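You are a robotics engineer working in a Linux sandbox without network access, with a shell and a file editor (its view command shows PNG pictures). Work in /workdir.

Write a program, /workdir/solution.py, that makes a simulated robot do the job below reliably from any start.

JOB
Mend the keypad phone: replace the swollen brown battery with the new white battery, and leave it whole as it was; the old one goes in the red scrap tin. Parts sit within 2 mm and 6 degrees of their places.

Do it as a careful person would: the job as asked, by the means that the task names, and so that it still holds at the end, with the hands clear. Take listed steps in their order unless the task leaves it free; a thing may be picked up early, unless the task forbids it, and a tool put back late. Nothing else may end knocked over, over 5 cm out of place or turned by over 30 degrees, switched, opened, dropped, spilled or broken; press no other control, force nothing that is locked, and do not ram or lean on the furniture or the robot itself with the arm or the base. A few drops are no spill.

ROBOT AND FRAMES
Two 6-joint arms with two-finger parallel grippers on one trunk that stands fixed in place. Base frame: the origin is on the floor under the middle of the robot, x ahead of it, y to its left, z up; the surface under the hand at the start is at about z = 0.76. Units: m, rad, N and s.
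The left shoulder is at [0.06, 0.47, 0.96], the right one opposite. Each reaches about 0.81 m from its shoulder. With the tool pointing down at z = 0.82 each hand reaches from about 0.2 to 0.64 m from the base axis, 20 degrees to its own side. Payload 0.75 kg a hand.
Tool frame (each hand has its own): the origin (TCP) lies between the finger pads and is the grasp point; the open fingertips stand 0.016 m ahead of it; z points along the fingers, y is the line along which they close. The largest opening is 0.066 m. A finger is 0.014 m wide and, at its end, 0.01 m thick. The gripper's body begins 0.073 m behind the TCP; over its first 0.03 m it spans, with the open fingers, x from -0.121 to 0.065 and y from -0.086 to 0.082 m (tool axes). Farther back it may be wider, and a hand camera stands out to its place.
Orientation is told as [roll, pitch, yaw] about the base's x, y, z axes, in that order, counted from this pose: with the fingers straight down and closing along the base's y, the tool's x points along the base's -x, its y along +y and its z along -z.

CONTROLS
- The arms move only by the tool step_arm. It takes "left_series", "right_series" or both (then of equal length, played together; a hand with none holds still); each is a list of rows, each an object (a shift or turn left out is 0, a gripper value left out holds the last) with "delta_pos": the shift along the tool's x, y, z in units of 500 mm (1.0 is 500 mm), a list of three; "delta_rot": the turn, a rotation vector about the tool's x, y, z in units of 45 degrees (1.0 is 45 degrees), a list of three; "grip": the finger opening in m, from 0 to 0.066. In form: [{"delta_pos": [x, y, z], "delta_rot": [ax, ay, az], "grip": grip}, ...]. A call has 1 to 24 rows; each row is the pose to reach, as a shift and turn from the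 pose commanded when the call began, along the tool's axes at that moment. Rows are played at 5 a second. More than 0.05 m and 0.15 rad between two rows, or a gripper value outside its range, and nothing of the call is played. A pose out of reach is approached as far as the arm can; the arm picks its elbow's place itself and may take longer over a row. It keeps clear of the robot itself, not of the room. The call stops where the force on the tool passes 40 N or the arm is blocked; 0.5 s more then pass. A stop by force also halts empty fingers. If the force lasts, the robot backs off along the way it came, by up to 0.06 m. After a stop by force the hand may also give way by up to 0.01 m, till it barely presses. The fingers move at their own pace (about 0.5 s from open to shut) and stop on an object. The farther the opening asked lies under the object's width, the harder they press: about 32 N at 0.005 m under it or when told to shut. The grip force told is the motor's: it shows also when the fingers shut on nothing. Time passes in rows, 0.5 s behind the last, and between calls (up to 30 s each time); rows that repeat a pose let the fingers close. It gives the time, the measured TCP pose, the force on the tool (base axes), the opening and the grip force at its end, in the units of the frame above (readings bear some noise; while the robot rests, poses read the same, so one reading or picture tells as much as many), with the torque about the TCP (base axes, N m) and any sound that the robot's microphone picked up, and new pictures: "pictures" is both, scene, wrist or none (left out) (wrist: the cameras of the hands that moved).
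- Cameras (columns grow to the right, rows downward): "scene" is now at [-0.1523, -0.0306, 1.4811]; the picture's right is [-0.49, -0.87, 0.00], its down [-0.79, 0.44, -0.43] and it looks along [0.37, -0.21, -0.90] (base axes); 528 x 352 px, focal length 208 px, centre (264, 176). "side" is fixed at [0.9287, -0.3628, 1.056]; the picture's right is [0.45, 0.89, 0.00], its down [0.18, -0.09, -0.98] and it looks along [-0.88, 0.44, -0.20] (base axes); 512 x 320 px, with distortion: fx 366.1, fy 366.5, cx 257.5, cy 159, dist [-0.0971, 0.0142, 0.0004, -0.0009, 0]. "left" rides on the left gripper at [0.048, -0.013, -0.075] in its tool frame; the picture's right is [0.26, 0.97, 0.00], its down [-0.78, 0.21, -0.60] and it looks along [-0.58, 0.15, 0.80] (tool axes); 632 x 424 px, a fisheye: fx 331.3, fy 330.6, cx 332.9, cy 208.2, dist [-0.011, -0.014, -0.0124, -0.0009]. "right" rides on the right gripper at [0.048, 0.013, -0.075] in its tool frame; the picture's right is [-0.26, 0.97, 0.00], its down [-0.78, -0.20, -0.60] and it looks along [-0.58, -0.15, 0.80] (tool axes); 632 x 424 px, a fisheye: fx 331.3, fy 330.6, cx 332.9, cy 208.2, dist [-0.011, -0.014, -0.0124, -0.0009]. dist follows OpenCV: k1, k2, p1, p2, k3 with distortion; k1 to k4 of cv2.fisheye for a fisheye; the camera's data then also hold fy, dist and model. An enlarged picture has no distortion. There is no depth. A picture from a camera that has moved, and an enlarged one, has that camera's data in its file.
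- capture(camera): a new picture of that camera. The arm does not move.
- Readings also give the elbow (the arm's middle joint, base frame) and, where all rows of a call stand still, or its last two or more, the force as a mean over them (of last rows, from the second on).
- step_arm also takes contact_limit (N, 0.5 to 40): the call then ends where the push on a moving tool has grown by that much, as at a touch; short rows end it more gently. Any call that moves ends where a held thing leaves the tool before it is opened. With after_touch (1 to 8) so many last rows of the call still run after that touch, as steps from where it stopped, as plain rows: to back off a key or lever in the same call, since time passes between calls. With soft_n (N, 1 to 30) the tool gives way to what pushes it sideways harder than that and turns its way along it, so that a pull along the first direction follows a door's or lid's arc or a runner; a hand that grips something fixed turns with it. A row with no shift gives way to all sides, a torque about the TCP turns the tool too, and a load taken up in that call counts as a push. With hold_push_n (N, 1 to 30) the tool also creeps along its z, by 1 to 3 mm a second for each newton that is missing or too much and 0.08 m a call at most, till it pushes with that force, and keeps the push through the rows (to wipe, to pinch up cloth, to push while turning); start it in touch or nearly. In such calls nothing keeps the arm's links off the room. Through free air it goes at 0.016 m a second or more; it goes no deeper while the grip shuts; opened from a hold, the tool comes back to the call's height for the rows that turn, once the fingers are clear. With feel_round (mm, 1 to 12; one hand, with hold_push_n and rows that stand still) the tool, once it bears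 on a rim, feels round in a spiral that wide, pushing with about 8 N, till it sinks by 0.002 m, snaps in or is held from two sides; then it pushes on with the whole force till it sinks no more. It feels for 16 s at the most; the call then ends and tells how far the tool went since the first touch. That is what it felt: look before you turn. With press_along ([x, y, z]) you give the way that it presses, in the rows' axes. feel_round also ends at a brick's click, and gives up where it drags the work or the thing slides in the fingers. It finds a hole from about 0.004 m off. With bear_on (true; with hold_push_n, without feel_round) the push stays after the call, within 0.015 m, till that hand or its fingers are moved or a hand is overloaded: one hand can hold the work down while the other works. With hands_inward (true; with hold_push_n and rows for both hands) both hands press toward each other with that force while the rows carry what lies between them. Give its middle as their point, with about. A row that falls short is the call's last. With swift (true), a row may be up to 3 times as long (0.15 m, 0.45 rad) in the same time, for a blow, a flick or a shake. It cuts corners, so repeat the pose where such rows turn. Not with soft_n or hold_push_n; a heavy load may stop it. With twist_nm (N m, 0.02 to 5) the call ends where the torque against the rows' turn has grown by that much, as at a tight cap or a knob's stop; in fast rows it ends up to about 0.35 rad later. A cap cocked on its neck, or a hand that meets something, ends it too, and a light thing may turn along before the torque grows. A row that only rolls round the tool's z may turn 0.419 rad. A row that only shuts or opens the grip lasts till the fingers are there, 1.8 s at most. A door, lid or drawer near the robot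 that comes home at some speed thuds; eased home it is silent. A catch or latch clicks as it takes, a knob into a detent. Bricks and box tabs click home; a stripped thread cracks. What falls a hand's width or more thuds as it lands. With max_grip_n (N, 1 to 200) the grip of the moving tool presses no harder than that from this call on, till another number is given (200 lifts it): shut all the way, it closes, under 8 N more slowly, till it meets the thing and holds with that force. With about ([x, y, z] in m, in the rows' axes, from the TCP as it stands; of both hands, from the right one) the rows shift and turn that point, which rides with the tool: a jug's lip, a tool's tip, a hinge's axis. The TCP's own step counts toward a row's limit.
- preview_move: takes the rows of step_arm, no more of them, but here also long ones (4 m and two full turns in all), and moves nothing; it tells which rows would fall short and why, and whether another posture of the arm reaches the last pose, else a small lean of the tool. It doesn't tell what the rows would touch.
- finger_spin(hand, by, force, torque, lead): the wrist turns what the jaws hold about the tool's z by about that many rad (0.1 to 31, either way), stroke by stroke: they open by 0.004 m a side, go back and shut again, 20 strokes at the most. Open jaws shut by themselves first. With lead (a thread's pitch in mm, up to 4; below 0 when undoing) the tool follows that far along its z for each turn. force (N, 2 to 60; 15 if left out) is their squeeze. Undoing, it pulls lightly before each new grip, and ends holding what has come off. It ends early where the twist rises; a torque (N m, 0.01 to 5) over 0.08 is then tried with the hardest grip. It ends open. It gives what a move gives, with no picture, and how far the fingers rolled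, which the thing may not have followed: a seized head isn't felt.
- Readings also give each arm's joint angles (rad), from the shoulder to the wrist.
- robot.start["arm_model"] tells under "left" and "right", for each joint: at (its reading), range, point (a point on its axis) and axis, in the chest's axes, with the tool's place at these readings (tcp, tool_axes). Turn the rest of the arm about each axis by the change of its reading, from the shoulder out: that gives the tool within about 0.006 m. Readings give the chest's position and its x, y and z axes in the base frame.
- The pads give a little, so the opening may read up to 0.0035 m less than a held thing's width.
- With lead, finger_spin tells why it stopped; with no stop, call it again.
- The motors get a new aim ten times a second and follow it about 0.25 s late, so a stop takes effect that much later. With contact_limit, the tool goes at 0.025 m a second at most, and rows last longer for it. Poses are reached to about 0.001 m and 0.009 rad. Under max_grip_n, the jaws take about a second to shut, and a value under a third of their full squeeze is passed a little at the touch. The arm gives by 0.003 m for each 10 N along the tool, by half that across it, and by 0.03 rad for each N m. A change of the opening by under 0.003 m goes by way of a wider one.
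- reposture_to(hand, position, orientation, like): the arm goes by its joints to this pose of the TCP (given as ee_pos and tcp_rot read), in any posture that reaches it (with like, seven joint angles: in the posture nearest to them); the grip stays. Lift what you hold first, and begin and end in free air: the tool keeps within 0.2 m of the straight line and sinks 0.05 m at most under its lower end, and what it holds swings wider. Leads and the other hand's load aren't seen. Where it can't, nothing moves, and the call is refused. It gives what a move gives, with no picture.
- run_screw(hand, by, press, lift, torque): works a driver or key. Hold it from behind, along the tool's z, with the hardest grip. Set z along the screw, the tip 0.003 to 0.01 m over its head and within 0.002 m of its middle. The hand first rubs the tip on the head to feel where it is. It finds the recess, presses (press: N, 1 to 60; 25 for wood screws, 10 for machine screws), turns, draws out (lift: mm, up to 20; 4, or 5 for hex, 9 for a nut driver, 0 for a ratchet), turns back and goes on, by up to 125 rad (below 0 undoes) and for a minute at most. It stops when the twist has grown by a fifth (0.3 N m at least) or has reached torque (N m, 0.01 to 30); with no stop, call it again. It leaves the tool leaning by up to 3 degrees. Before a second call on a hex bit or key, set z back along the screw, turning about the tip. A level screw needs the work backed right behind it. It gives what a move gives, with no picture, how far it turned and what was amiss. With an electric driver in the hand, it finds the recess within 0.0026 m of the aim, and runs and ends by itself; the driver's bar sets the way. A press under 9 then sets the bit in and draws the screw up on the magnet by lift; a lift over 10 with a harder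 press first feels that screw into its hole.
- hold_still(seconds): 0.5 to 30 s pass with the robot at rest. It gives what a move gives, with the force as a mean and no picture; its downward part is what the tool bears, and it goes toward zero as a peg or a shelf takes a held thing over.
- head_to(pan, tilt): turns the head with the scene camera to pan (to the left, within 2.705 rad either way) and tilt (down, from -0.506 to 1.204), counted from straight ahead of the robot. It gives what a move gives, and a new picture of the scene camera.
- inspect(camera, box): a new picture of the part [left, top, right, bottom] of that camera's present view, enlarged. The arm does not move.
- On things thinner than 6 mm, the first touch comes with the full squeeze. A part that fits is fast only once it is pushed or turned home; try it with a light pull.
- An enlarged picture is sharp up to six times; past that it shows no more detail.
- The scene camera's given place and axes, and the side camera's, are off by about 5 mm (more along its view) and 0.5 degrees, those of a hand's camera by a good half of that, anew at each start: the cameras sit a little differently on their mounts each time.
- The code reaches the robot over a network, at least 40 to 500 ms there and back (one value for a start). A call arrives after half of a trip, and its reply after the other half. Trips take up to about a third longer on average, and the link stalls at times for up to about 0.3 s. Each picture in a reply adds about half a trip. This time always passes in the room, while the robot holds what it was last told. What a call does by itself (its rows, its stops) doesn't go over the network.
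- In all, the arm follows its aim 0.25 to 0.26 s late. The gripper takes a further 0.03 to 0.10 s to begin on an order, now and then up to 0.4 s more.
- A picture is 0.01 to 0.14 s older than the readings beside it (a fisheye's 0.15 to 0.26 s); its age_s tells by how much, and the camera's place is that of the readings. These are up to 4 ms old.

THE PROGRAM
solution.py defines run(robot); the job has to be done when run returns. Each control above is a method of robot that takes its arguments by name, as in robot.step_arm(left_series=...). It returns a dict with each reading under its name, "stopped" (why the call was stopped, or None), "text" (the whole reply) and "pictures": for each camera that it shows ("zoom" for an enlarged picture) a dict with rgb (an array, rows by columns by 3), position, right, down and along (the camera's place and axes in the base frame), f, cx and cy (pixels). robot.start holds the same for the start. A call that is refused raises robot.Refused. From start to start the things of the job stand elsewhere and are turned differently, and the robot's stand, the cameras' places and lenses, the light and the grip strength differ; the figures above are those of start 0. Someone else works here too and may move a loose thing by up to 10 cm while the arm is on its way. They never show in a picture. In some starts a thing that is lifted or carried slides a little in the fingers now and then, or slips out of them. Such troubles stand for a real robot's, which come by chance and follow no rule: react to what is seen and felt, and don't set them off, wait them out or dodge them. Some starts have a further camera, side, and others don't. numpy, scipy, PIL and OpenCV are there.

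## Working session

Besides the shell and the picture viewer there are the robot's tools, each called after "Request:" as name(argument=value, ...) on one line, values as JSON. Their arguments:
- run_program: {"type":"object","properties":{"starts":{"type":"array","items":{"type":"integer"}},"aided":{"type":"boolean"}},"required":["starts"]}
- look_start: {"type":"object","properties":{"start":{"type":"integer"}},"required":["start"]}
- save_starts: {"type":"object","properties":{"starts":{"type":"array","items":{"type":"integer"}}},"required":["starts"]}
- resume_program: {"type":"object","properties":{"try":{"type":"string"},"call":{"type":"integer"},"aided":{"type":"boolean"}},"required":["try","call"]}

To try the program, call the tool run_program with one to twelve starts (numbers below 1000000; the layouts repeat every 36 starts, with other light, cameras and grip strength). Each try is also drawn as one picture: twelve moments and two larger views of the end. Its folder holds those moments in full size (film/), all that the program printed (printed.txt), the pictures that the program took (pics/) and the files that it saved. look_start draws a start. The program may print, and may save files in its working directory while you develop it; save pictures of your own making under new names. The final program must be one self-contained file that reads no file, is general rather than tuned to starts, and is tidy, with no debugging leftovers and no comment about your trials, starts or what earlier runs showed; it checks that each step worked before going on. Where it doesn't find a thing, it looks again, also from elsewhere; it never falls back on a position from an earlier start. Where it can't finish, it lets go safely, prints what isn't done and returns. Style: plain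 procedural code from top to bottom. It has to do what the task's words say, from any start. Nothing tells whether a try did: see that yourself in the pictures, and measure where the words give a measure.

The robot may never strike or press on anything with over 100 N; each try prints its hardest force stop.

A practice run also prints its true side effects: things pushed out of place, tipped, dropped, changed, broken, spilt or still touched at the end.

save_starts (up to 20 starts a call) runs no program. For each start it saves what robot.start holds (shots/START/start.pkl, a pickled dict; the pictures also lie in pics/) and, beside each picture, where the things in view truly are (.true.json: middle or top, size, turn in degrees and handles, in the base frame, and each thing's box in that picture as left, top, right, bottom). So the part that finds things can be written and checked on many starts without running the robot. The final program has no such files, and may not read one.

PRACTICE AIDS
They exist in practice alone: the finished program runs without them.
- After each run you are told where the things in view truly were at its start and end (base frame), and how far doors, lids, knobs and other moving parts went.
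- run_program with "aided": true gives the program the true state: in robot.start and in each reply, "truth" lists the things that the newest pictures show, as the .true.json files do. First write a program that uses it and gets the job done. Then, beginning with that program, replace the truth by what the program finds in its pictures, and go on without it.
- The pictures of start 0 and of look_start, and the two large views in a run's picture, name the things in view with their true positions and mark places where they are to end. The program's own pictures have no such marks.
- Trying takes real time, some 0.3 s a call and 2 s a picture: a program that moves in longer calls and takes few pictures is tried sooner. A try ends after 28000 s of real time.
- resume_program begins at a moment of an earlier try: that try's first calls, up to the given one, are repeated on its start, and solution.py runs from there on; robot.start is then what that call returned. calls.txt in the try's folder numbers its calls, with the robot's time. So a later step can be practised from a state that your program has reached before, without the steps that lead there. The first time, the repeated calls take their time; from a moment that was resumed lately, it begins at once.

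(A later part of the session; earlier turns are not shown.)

```bash
cd /workdir; wc -l a_*.py dev.py solution.py; cat mk.sh; cat a_arm.py
```

```text
   203 a_arm.py
   314 a_do.py
   153 a_find.py
   191 a_plan.py
   198 a_see.py
   145 a_things.py
    52 dev.py
  1256 solution.py
  2512 total
#!/bin/sh
cd /workdir; cat a_arm.py a_things.py a_see.py a_find.py a_plan.py a_do.py dev.py > solution.py; python3 -m py_compile solution.py
import numpy as np
import cv2

TABLE = 0.76
DOWN = np.diag([-1.0, 1.0, -1.0])
HANDS, PLACES, HEARD = {}, {}, []
HOVER, CLEAR, SLACK, UNFIT = 0.045, 0.0115, 0.01, 100

# The arm: its turning joints, the link behind each, and how soft and sticky they are.
TURNING = [0, 1, 3, 4, 5, 6]
LINKS = np.array([[0, 0, 0], [0.0596, 0, 0.3], [0, 0, 0.3], [0, 0, 0], [0, 0, 0], [0, 0, 0.1997]])
STIFFNESS = np.array([160.0, 200.0, 300.0, 100.0, 100.0, 16.0])
DEAD_BAND = np.array([0.003, 0.02, 0.0065, 0.0035, 0.0036, 0.004])
LEAST_TURN = np.array([0.0015, 0.002, 0.003, 0.004, 0.004, 0.006])
SAG = np.array([0, 0.047, 0, 0.06, 0.04, 0])
TIP, TIP_IN_VIEW = np.array([0, 0, 0.016]), np.array([0.0035, 0, 0.016])
WIDE = 0.066


class Setback(Exception):
    """An attempt went wrong, and its step has to begin anew."""


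# ---------------------------------------------------------------- frames

def turn(v):
    return cv2.Rodrigues(np.asarray(v, float))[0]


def turn_of(R):
    v = np.array([R[2, 1] - R[1, 2], R[0, 2] - R[2, 0], R[1, 0] - R[0, 1]]) / 2
    s, c = np.linalg.norm(v), (np.trace(R) - 1) / 2
    return v * np.arctan2(s, c) / s if s > 1e-7 else cv2.Rodrigues(R)[0].ravel()


def frame(p=(0, 0, 0), R=np.eye(3)):
    T = np.eye(4)
    T[:3, :3], T[:3, 3] = R, p
    return T


def level(p, yaw):
    """A level pose, or one for each of many yaws."""
    T, c, s = np.zeros(np.shape(yaw) + (4, 4)) + np.eye(4), np.cos(yaw), np.sin(yaw)
    T[..., 0, 0], T[..., 0, 1], T[..., 1, 0], T[..., 1, 1], T[..., :3, 3] = c, -s, s, c, p
    return T


def heading(T):
    return np.arctan2(T[..., 1, 0], T[..., 0, 0])


def swing(A, B):
    """The shortest turn about the upright from one pose to another."""
    return (heading(B) - heading(A) + np.pi) % (2 * np.pi) - np.pi


def raised(T, height):
    return frame([0, 0, height]) @ T


def inv(T):
    return frame(-T[:3, :3].T @ T[:3, 3], T[:3, :3].T)


def apply(T, P):
    return (T[..., :3, :3] @ np.swapaxes(P, -1, -2) + T[..., :3, 3:]).swapaxes(-1, -2)


def gap(A, B):
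    return np.r_[B[:3, 3] - A[:3, 3], turn_of(B[:3, :3] @ A[:3, :3].T)]


def near(A, B, distance, angle):
    e = gap(A, B)
    return np.linalg.norm(e[:3]) < distance and np.linalg.norm(e[3:]) < angle


def between(A, B, u):
    e = gap(A, B) * u
    return frame(A[:3, 3] + e[:3], turn(e[3:]) @ A[:3, :3])


def camera_pose(pic):
    u, _, v = np.linalg.svd(np.array([pic['right'], pic['down'], pic['along']]).T)
    return frame(pic['position'], u @ v)


# ---------------------------------------------------------------- the arms

def forward(hand, q):
    """The tool's pose at these joint angles, with each joint's axis and place."""
    R, p, axes, points = np.eye(3), hand['shoulder'], [], []
    for axis, angle, link in zip(hand['axes'], q, LINKS):
        axes.append(R @ axis)
        points.append(p)
        R = R @ turn(axis * angle)
        p = p + R @ link
    return frame(p, R), np.array(axes), np.array(points)


def joints_for(hand, T):
    """The joint angles for a pose, or for each of many."""
    upper, fore, kink = np.linalg.norm(LINKS[1]), LINKS[2, 2], np.arctan2(LINKS[1, 0], LINKS[1, 2])
    x, y, z = np.moveaxis(T[..., :3, 3] - T[..., :3, :3] @ LINKS[5] - hand['shoulder'], -1, 0)
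    bend = np.arccos(np.clip((x * x + y * y + z * z - upper ** 2 - fore ** 2) / (2 * upper * fore), -1, 0.98))
    way = np.arctan2(y, x)
    dip = np.arctan2(np.hypot(x, y), z) - np.arctan2(fore * np.sin(bend), upper + fore * np.cos(bend))
    a, b, c, d = np.cos(way), np.sin(way), np.cos(dip + bend), np.sin(dip + bend)
    M = np.moveaxis([[c * a, c * b, -d], [-b, a, 0 * a], [d * a, d * b, c]], (0, 1), (-2, -1)) @ T[..., :3, :3]
    s = hand['axes'][0, 2]
    return np.stack([s * way, dip - kink, bend + kink, s * np.arctan2(M[..., 1, 2], M[..., 0, 2]),
                     np.arccos(np.clip(M[..., 2, 2], -1, 1)), s * np.arctan2(M[..., 2, 1], -M[..., 2, 0])], -1)


def leeway(hand, q):
    """How far the joints are from their limits, and the elbow from being stretched."""
    return np.minimum(np.minimum(q - hand['limits'][:, 0], hand['limits'][:, 1] - q).min(-1), q[..., 2] - 0.42)


def aim_for(hand, q, ahead=0):
    """The pose to command so that the soft joints come to these angles under the arm's own weight."""
    T, axes, points = forward(hand, q)
    return forward(hand, q + hand['bias'] + SAG * np.cross(axes, T[:3, 3] - points)[:, 2] + ahead)[0]


def note(reply):
    for name, hand in HANDS.items():
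        hand['q'] = np.array(reply[name + '_joint angles'])[TURNING]
        hand['pose'] = forward(hand, hand['q'])[0]
        hand['opening'] = reply[name + '_opening']
    HEARD.append(str(reply.get('heard') or ''))
    return reply


def set_up(robot):
    for name, side in (('left', 1), ('right', -1)):
        HANDS[name] = dict(name=name, side=side, parked=False, sighted=False, bias=np.zeros(6), offset=np.eye(4),
                           load=None, hold=np.eye(4), held=np.eye(4), spot=None, failed=[],
                           limits=np.array(robot.start['arm_model'][name]['range'])[TURNING],
                           shoulder=np.array(robot.start['chest position']) + [0.06, 0.47 * side, 0],
                           axes=np.array([[0, 0, -side], [0, 1, 0], [0, 1, 0], [0, 0, -side], [0, 1, 0], [0, 0, -side]], float))
    note(robot.start)
    for name, hand in HANDS.items():
        hand['aim'] = hand['pose']
        hand['eye'] = inv(hand['pose']) @ camera_pose(robot.start['pictures'][name])


def play(robot, hand, aims, grip=None, **options):
    """Sends the poses as rows, with more between them where they lie far apart."""
    path, hand['parked'] = [hand['aim']], False
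    for T in aims:
        start = path[-1]
        e = gap(start, T)
        n = int(max(np.linalg.norm(e[:3]) / 0.045, np.linalg.norm(e[3:]) / 0.14)) + 1
        path += [between(start, T, (k + 1) / n) for k in range(n)]
    for first in range(1, len(path), 24):
        rows = []
        for T in path[first:first + 24]:
            d = inv(hand['aim']) @ T
            rows.append({'delta_pos': (d[:3, 3] / 0.5).tolist(), 'delta_rot': (turn_of(d[:3, :3]) / (np.pi / 4)).tolist()})
            if grip is not None:
                rows[-1]['grip'] = float(grip)
        reply = note(robot.step_arm(**{hand['name'] + '_series': rows}, **options))
        hand['aim'] = T
        if reply['stopped'] or 'as far as' in reply['text']:
            hand['aim'] = hand['pose']
            raise Setback(f"the {hand['name']} arm stopped short: {reply['stopped'] or 'out of reach'}")
    return reply


def move(robot, hand, goals, step=0.025, grip=None, learn=False):
    """Straight moves to a goal or through several. Each joint is aimed ahead by the lag of its friction, and eased at the end."""
    aims, start, q = [], hand['pose'], hand['q']
    for goal in np.reshape(goals, (-1, 4, 4)):
        first, last = q, joints_for(hand, goal)
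        n = int(max(np.linalg.norm(gap(start, goal)[:3]) / step, np.abs(last - first).max() / min(0.12, step * 8))) + 1
        way = np.array([between(start, goal, u) for u in np.linspace(0, 1, n + 1)])
        if not hand['load'] or np.abs(np.diff(joints_for(hand, way), axis=0)).max() > 0.6:
            way[:, :3, :3] = [forward(hand, angles)[0][:3, :3] for angles in np.linspace(first, last, n + 1)]
        for T in way[1:]:
            q, before = joints_for(hand, T), q
            aims.append(aim_for(hand, q, DEAD_BAND * np.clip((q - before) * n / LEAST_TURN, -1, 1)))
        aims.append(aims[-1])
        start = goal
    reply = play(robot, hand, aims + [aims[-1], aim_for(hand, q)], grip)
    MOVES.append((hand['name'], len(LOG) - 1, learn, first, q, hand['q'], hand['bias']))  #D
    if learn:
        hand['bias'] = hand['bias'] + 0.65 * (np.abs(q - first) > LEAST_TURN) * np.clip(q - hand['q'], -0.02, 0.02)
    return reply


def set_grip(robot, hand, opening, **options):
    return play(robot, hand, [hand['aim']] * 3, opening, **options)


def press(robot, hand, pose, force, rows=4):
    """Leans the aim so far beyond the pose that the fingertips press with this force."""
    q = joints_for(hand, pose)
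    _, axes, points = forward(hand, q)
    give = np.cross(axes, apply(pose, TIP[None]) - points) @ force / STIFFNESS
    aim = aim_for(hand, q, give + np.clip(give, -DEAD_BAND, DEAD_BAND))
    return play(robot, hand, [between(hand['aim'], aim, (k + 1) / rows) for k in range(rows)])
```

```bash
cd /workdir; cat a_things.py a_see.py
```

```text
# ---------------------------------------------------------------- the things
# A thing's frame lies in the middle of its top, x along its length: the phone's at its cover, toward its head,
# a battery's toward its contacts. Drawings are in mm. Colours are brightness, green over red and green over blue.

BRIGHT, GREENER, GREYER = np.array([1.0, 0, 0]), np.array([0, 0.5, 0]), np.array([0, 1.5, -1.0])
TEAL, GREY, PALE, RED = (0.45, 0.57, -0.08), (-0.13, 0.09, -0.06), (0.05, 0.1, -0.08), (0.07, -0.42, 0)
WHITE, BEIGE, BLACK, GOLD = (0.9, 0.11, -0.07), (0.65, 0.08, 0.03), (-0.25, 0.1, -0.07), (0.6, 0, 0.12)
WOOD = (0, -0.11, 0.08)
DULL, REDDISH, TEALISH, BLUISH, GREENISH = range(5)


def lines(ends, kind, step=1.5):
    """Points along straight edges, each with its direction and the colour step from its right to its left."""
    rows = []
    for a, b in np.array(ends, float):
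        length = np.linalg.norm(b - a)
        n = int(length / step) + 1
        rows += [[*(a + (b - a) * (k + 0.5) / n) / 1000, *(b - a) / length, *kind] for k in range(n)]
    return np.array(rows)


def oblong(x0, x1, y0, y1, z):
    c = [(x0, y0, z), (x1, y0, z), (x1, y1, z), (x0, y1, z)]
    return [(c[k], c[(k + 1) % 4]) for k in range(4)]


def outline(x0, x1, width, radius, top, bottom, bevel, kind, eye):
    """The silhouette of a rounded slab as the eye sees it."""
    E = []
    for k, (a, b) in enumerate(oblong(x0 + radius, x1 - radius, radius - width / 2, width / 2 - radius, top)):
        angles = (k - 1 + np.linspace(0, 1, 5 if radius > 2 else 2)) * np.pi / 2
        arc = [np.add(b, radius * np.array([np.cos(t), np.sin(t), 0])) for t in angles]
        E += [lines([(arc[0] + np.subtract(a, b), arc[0])], kind, 2), lines(list(zip(arc, arc[1:])), kind, 3)]
    E = np.vstack(E)
    out = np.cross(E[:, 3:6], [0, 0, 1])
    sight = eye - E[:, :3]
    facing = (sight * out).sum(1)
    slope = np.arctan2(np.abs(facing), sight[:, 2])
    E[:, :3] -= out * (bevel / 1000 * (1 - np.cos(slope)))[:, None]
    inset = bevel * (1 - np.sin(slope))
    E[:, 2] = np.where(facing > 0, bottom + inset, top - inset) / 1000
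    return E


def cover_edges(eye):
    return outline(-39.35, 39.35, 50, 5.8, 0, -8.8, 0.7, GREENER, eye)


def tin_edges(eye):
    return outline(-60, 60, 90, 8, 0, -28, 1, -GREENER, eye)


def battery_edges(eye):
    """A battery's rim, its black band and its contacts."""
    top = lines(oblong(-26.3, 26.3, -16.7, 16.7, -0.1), BRIGHT, 2)
    sight = eye - top[:, :3]
    over_side = (np.cross(top[:, 3:6], [0, 0, 1]) * sight).sum(1) > 0.2 * sight[:, 2]
    rim = np.vstack([outline(-26.6, 26.6, 34, 0.8, 0, -5, 0.2, BRIGHT, eye), top[over_side]])
    E = [rim[(rim[:, 0] < 0.019) | (rim[:, 2] < -0.002)], lines([((18.8, -16, 0), (18.8, 16, 0))], BRIGHT)]
    for y in (-4, -8, -12):
        a, _, b, c = oblong(21.8, 25.6, y - 1.35, y + 1.35, 0)
        E.append(lines([a, b, c], BRIGHT, 1))
    return np.vstack(E)


def face_edges(eye):
    E = battery_edges(eye)
    return E[E[:, 2] > -0.002]


def head_edges(eye):
    """The rim of the phone's head, and its speaker's slots."""
    rim = outline(-39.3, 76.55, 50, 7.6, 0, -14.3, 2.1, GREYER, eye)
    slots = [lines(oblong(44.85, 51.9, y - 0.65, y + 0.65, 0), BRIGHT, 2.5) for y in range(-9, 10, 3)]
    return np.vstack([rim[rim[:, 0] > 0.046]] + slots)


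def whole_edges(eye):
    cover = cover_edges(eye)
    return np.vstack([cover[cover[:, 0] < 0.035], lines([((39.1, -17, -0.3), (39.1, 17, -0.3))], GREENER, 2), head_edges(eye)])


def phone_edges(eye):
    """The open phone's head, body, contacts and the walls of its bay."""
    body = outline(-39.3, 76.55, 50, 7.6, -6.9, -14.3, 1.7, GREYER, eye)
    contacts = [lines(oblong(26.5, 29.4, y - 1.15, y + 1.15, -4.15)[:3], BRIGHT) for y in (-4, -8, -12)]
    walls = [((-29.3, -17, -4.1), (-29.3, 17, -4.1)), ((26.4, 17, -4.1), (26.4, -1, -4.1))]
    for a, b in ((-27.5, -16.4), (12.5, 25)):
        walls += [((a, 18.35, -4.1), (b, 18.35, -4.1)), ((b, -18.35, -4.1), (a, -18.35, -4.1))]
    return np.vstack([head_edges(eye), body[body[:, 0] < 0.034], *contacts, lines(walls, BRIGHT)])


def empty_edges(eye):
    labels = oblong(-23.45, -3.4, -14, 14, -8) + oblong(4.45, 20.5, -13, 13, -8)
    return np.vstack([phone_edges(eye), lines(labels, BRIGHT, 2.3)])


def loaded_edges(eye):
    return np.vstack([phone_edges(eye), face_edges(eye - BAY[:3, 3]) + np.r_[BAY[:3, 3], [0] * 6]])


def battery_looks(colour, x=0, top=0, bottom=5):
    """Like all looks, patches in the order of painting: their bounds in x, y and depth, and their colour."""
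    return [(x - 26.5, x + 26.5, -17, 17, top, bottom, colour), (x + 19, x + 26, -16.6, 16.6, top, top, BLACK),
            (x + 22, x + 26.5, -13, -3, top, top, GOLD), (x - 21, x - 14.4, -10.3, 10.3, top, top, (0.55, 0.1, -0.07))]


BODY = [(-39.3, 76.7, -25, 25, 7, 16, GREY), (-37, -29, -19, 19, 4, 4, PALE), (26, 35, -22, 22, 4, 4, PALE), (26, 29.4, -13, -3, 4, 4, GOLD)]
TOP = [(39.3, 76.7, -25, 25, 0, 7, GREY), (44.4, 51.4, -9.6, 9.6, 0, 0, (0.25, 0.1, -0.07))]
LABELS = [(-23.5, -3.4, -14, 14, 8, 8, WHITE), (4.5, 20.5, -13, 13, 8, 8, (0.6, 0.08, -0.04))]

# A thing's box holds its least and most x, half its width and its height. It is gripped at middle, so deep and so hard.
COVER = dict(name='cover', box=(-0.0393, 0.0393, 0.025, 0.0085), middle=0, depth=0.0065, squeeze=20,
             edges=cover_edges, looks=[(-39.3, 39.3, -25, 25, 0, 8, TEAL)], hues=[TEALISH])
NEW = dict(name='new battery', box=(-0.0265, 0.0265, 0.017, 0.0053), middle=0, depth=0.0043, squeeze=15,
           edges=battery_edges, looks=battery_looks(WHITE), hues=[DULL])
OLD = dict(NEW, name='old battery', looks=battery_looks(BEIGE))
TIN = dict(name='tin', box=(-0.06, 0.06, 0.045, 0.028), edges=tin_edges, looks=[(-60, 60, -45, 45, 0, 18, RED)], hues=[REDDISH])
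EMPTY = dict(name='phone', box=(-0.0393, 0.0767, 0.025, 0.016), middle=0.015, depth=0.013, squeeze=25,
             edges=empty_edges, looks=BODY + LABELS + TOP, hues=[DULL], weight=1.06)
WITH_OLD = dict(EMPTY, edges=loaded_edges, looks=BODY + battery_looks(BEIGE, -1.2, 3, 3) + TOP, weight=1)
WITH_NEW = dict(WITH_OLD, looks=BODY + battery_looks(WHITE, -1.2, 3, 3) + TOP)
WHOLE = dict(EMPTY, edges=whole_edges, looks=BODY + TOP + COVER['looks'], hues=[DULL, TEALISH], weight=0.78)
BAY = frame([-0.0012, 0, -0.0032])
BENCH = frame([0.42, 0, TABLE])
HEAD = np.array([0.055, 0, 0])


def corners(thing, margin=0):
    x0, x1, y, depth = thing['box']
    return np.array([[a, b, c] for a in (x0 - margin, x1 + margin) for b in (-y - margin, y + margin) for c in (0, -depth)])


def footprint(thing):
    x0, x1, y, _ = thing['box']
    return np.array([[a, b, 0] for a in np.linspace(x0, x1, 7) for b in np.linspace(-y, y, 4)])


def lies_on(phone, thing, T, margin=0):
    """Whether a thing at T reaches over a phone, or to within this margin of it."""
    x0, x1, y, _ = WHOLE['box']
    P = apply(inv(phone) @ T, footprint(thing))
    return np.any((P[:, 0] > x0 - margin) & (P[:, 0] < x1 + margin) & (np.abs(P[:, 1]) < y + margin))


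# ---------------------------------------------------------------- pictures

def pixels(pic, P):
    x, y, z = P[..., 0], P[..., 1], P[..., 2]
    if pic.get('model') == 'fisheye':
        r = np.hypot(x, y) + 1e-12
        t = np.arctan2(r, z)
        g = t * np.polyval([*pic['dist'][::-1], 1], t * t) / r
    else:
        g = 1 / np.maximum(z, 1e-4)
    return np.stack([pic['cx'] + pic['f'] * x * g, pic['cy'] + pic.get('fy', pic['f']) * y * g], -1)


def sample(img, uv):
    uv = uv.astype(np.float32)
    return cv2.remap(img, uv[..., 0], uv[..., 1], cv2.INTER_LINEAR, borderMode=cv2.BORDER_REPLICATE)


def zoom(robot, camera, lens, P):
    """An enlarged picture that holds the points P (in the camera's frame), with its colours."""
    uv = pixels(lens, P)
    size = lens['rgb'].shape[1::-1]
    lo = np.clip(uv.min(0), 0, np.subtract(size, 40))
    hi = np.clip(uv.max(0), lo + 40, size)
    return coloured(robot.inspect(camera=camera, box=[int(v) for v in (*lo, *hi)])['pictures']['zoom'])


def coloured(pic):
    r, g, b = cv2.split(cv2.GaussianBlur(pic['rgb'].astype(np.float32), (0, 0), 0.8) + 12)
    light = r + g + b
    return dict(pic, colours=np.dstack([light / np.median(light), (g - r) / (g + r), (g - b) / (g + b)]))


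def hand_picture(robot, hand, P):
    """The hand camera's picture of the points P, with its place and a mask of what the fingers and their load leave free."""
    place = hand['pose'] @ hand['eye']
    pic = zoom(robot, hand['name'], robot.start['pictures'][hand['name']], apply(inv(place), P))
    y = hand['opening'] / 2
    fingers = [TIP_IN_VIEW + [[a * x, s * (y + b * out + 0.001 * (2 * b - 1)), z] for a in (-1, 1) for b in (0, 1)
                      for x, out, z in ((0.0062, 0.002, 0.001), (0.02, 0.024, -0.045))] for s in (-1, 1)]
    return dict(pic, place=place, free=unhidden(pic, [apply(inv(hand['eye']), F) for F in fingers]))


def unhidden(pic, bodies):
    free = np.ones(pic['rgb'].shape[:2], np.float32)
    for P in bodies:
        cv2.fillConvexPoly(free, cv2.convexHull(np.clip(pixels(pic, P), -2e4, 2e4).astype(np.int32)), 0)
    free[:3], free[-3:], free[:, :3], free[:, -3:] = 0, 0, 0, 0
    return free


def without(pic, thing, T, margin):
    return dict(pic, free=pic['free'] * unhidden(pic, [apply(inv(pic['place']) @ T, corners(thing, margin))]))


def overhead(pic, plane, reach, cell):
    """The picture's colours on a square of the plane, less those of the bare table, and where the picture shows it."""
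    s = np.arange(-round(reach / cell), round(reach / cell) + 1) * cell
    x, y = np.meshgrid(s, s)
    uv = pixels(pic, apply(inv(pic['place']) @ plane, np.dstack([x, y, 0 * x])))
    blur = 0.4 * np.linalg.norm(np.diff(uv[len(s) // 2, len(s) // 2:][:2], axis=0))
    C, shown = sample(cv2.GaussianBlur(pic['colours'], (0, 0), np.clip(blur, 0.3, 8)), uv), sample(pic['free'], uv) > 0.99
    C[..., 0] = np.log(C[..., 0])
    brown = shown & (C[..., 1] < -0.045) & (C[..., 1] > -0.22)
    C -= np.median(C[brown], 0) if brown.sum() > 50 else np.float32(WOOD)
    return C * shown[..., None], shown


def hues(C):
    green = C[..., 1] > 0.25
    return np.select([C[..., 1] < -0.11, green & (C[..., 2] < -0.26 * C[..., 1]), green & (C[..., 2] > 0.08), green],
                     [REDDISH, BLUISH, GREENISH, TEALISH], DULL)


def evened(colours):
    """Scales colours so that faint differences count beside strong ones."""
    return (np.arcsinh(np.multiply(colours, [1, 20, 15])) * [3, 1, 1]).astype(np.float32)


def drawing(thing, slant, cell):
    """The thing on the bare table, with the sides that show at this slant, and the drawing's first corner."""
    P = corners(thing, 0.007)
    P = P[:, :2] - P[:, 2:] * slant
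    x, y = np.meshgrid(*(np.arange(lo, hi, cell) for lo, hi in zip(P.min(0), P.max(0))))
    img = np.zeros(x.shape + (3,), np.float32)
    for x0, x1, y0, y1, top, bottom, colour in thing['looks']:
        for d in np.linspace(bottom, top, (bottom - top + 7) // 4):
            u, v = x * 1000 - d * slant[0], y * 1000 - d * slant[1]
            part = np.prod(np.clip(np.array([np.minimum(u - x0, x1 - u), np.minimum(v - y0, y1 - v)]) / cell / 1000 + 0.5, 0, 1), 0)
            img += part[..., None] * (evened(np.subtract(colour, [0.45 * (d > top), 0, 0])) - img)
    return img - img.mean((0, 1)), P.min(0)


def search(pic, thing, guess, reach, yaws, cell):
    """The pose, near the guess and in its plane, at which the thing's drawing best matches what the picture shows, after its score."""
    C, shown = overhead(pic, guess, reach + np.linalg.norm(corners(thing, 0.015), axis=1).max(), cell)
    C = evened(C) * cv2.blur(np.isin(hues(C), thing['hues']).astype(np.float32), (3, 3))[..., None]
    layers = [C, (C * C).sum(2), shown.astype(np.float32)]
    n, best = len(C) // 2, (-1, guess)
    for yaw in yaws:
        plane = guess @ level([0, 0, 0], yaw)
        eye = (inv(plane) @ pic['place'])[:3, 3]
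        D, corner = drawing(thing, np.clip(eye[:2] / eye[2], -1.5, 1.5), cell)
        img, squared, shown = (cv2.warpAffine(v, cv2.getRotationMatrix2D((n, n), np.degrees(yaw), 1), C.shape[:2]) for v in layers)
        match = cv2.matchTemplate(img, D, cv2.TM_CCORR)
        sums, squares, area = (cv2.boxFilter(v, -1, D.shape[1::-1], anchor=(0, 0), normalize=False)[:match.shape[0], :match.shape[1]]
                               for v in (img, squared, shown + 1e-3))
        drawn = np.dstack([cv2.matchTemplate(shown, v, cv2.TM_CCORR) for v in (*cv2.split(D), (D * D).sum(2))])
        spread = squares + drawn[..., 3] - ((sums ** 2).sum(2) + (drawn[..., :3] ** 2).sum(2)) / area
        score = 2.1 * (match - (sums * drawn[..., :3]).sum(2) / area) / (spread + 0.1 * (D * D).sum())
        x, y = np.meshgrid(*((np.arange(m) - n) * cell - c for m, c in zip(score.shape[::-1], corner)))
        k = np.argmax(np.where(np.hypot(x, y) <= reach, score, -1))
        if score.flat[k] > best[0]:
            best = (score.flat[k], plane @ frame([x.flat[k], y.flat[k], 0]))
    return best


def across(pic, T, E):
    """The edge points in the picture, with the ways along and across their edges."""
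    uv = pixels(pic, apply(T, E[:, :3]))
    t = pixels(pic, apply(T, E[:, :3] + 1e-4 * E[:, 3:6])) - uv
    t /= np.linalg.norm(t, axis=1, keepdims=True) + 1e-12
    return uv, t, t[:, ::-1] * [1, -1]


def edge_steps(pic, T, E, reach):
    """For each edge point: the place of the best fitting colour step across it, the way across, and the step's strength."""
    uv, t, n = across(pic, T, E)
    s = np.arange(-reach - 1, reach + 1.01, 0.5)
    profile = sum(sample(pic['colours'], uv[:, None] + s[None, :, None] * n[:, None] + a * t[:, None]) for a in (-3, -1.5, 0, 1.5, 3)) / 5
    g = ((profile[:, 4:] - profile[:, :-4]) * E[:, None, 6:]).sum(2)
    s = s[2:-2]
    k = np.clip(np.argmax(g * np.exp(-0.5 * (s / reach) ** 2), 1), 1, len(s) - 2)
    a, b, c = (g[np.arange(len(k)), k + i] for i in (-1, 0, 1))
    d = s[k] + 0.5 * np.clip(0.5 * (a - c) / np.minimum(a - 2 * b + c, -1e-6), -1, 1)
    return uv + d[:, None] * n, n, b


def best_shifts(pic, edges, guess, reach, depth=0):
    """The three distinct shifts of the guess, in its own axes, that lay its edges best on the picture's."""
    T = inv(pic['place']) @ guess
    E = edges(inv(T)[:3, 3])
    steps = [np.arange(-round(r / 0.0006), round(r / 0.0006) + 1) * 0.0006 for r in (reach, reach, depth)]
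    shifts = np.stack(np.meshgrid(*steps), -1).reshape(-1, 3)
    n = 3 * across(pic, T, E)[2]
    uv = pixels(pic, apply(T, E[None, :, :3] + shifts[:, None]))
    step = ((sample(pic['colours'], uv + n) - sample(pic['colours'], uv - n)) * E[:, 6:]).sum(2)
    score, best = (np.clip(step, -0.25, 0.25) * sample(pic['free'], uv)).sum(1), []
    for _ in range(3):
        best.append(shifts[score.argmax()])
        score[np.linalg.norm(shifts - best[-1], axis=1) < 0.002] = -np.inf
    return best


def fit(pic, edges, guess, doubt, shift=(0, 0, 0), reaches=(10, 6, 4, 3, 2)):
    """Refines a pose by the thing's edges, held near the guess by the doubt (m, rad). Also gives the share of edges that agree."""
    start, sigma = inv(pic['place']) @ guess, np.repeat(doubt, 3)
    x = np.r_[shift, 0, 0, 0] / sigma

    def posed(x):
        return start @ frame(x[:3] * sigma[:3], turn(x[3:] * sigma[3:]))

    for reach in reaches:
        E = edges(inv(posed(x))[:3, 3])
        E = E[sample(pic['free'], pixels(pic, apply(posed(x), E[None, :, :3])))[0] > 0.99]
        if len(E) < 12:
            return guess, 0
        found, n, strength = edge_steps(pic, posed(x), E, reach)
        sure = np.clip(strength / 0.06, 0, 1)

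        def misses(x):
            return ((pixels(pic, apply(posed(x), E[:, :3])) - found) * n).sum(1)

        for _ in range(4):
            r = misses(x)
            J = np.stack([(misses(x + 1e-3 * e) - r) / 1e-3 for e in np.eye(6)], 1)
            w = sure ** 2 / ((reach / 4) ** 2 + r ** 2) / 4
            x = x - np.linalg.solve(J.T @ (J * w[:, None]) + np.eye(6), J.T @ (w * r) + x)
    agrees, lengthwise = (np.abs(misses(x)) < 1) & (sure > 0.4), np.abs(E[:, 3]) > 0.7
    return pic['place'] @ posed(x), min([agrees.sum() / max(len(E), 60)] + [agrees[k].mean() + 0.2 for k in (lengthwise, ~lengthwise) if k.sum() > 7])


def find_camera(robot, hand):
    """Finds where the hand's camera really sits, from its view of the open fingertips."""
    ends = []
    for s in (-1, 1):
        a, b = (TIP_IN_VIEW * 1000 + [x, s * (hand['opening'] * 500 - 0.1), 0] for x in (5, -5))
        c = a + [0, s * 1.7, 0]
        ends += [pair[::s] for pair in ((c + [2.4, s * 5.1, -12], c), (a, b), (b, b + [-5.4, s * 1.45, -15]))]
    E = lines(ends, GREYER - BRIGHT, 1.0)
    pic = hand_picture(robot, hand, apply(hand['pose'], E[:, :3] * [2, 1.25, 1]))
    pic['free'] = unhidden(pic, [])
    tool, share = fit(pic, lambda eye: E, hand['pose'], (0.003, 0.002), best_shifts(pic, lambda eye: E, hand['pose'], 0.007, 0.007)[0])
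    log('eye', hand['name'], mm(inv(hand['pose']) @ tool), share)  #D
    if share > 0.7:
        hand['eye'], hand['sighted'] = inv(tool) @ pic['place'], True
```

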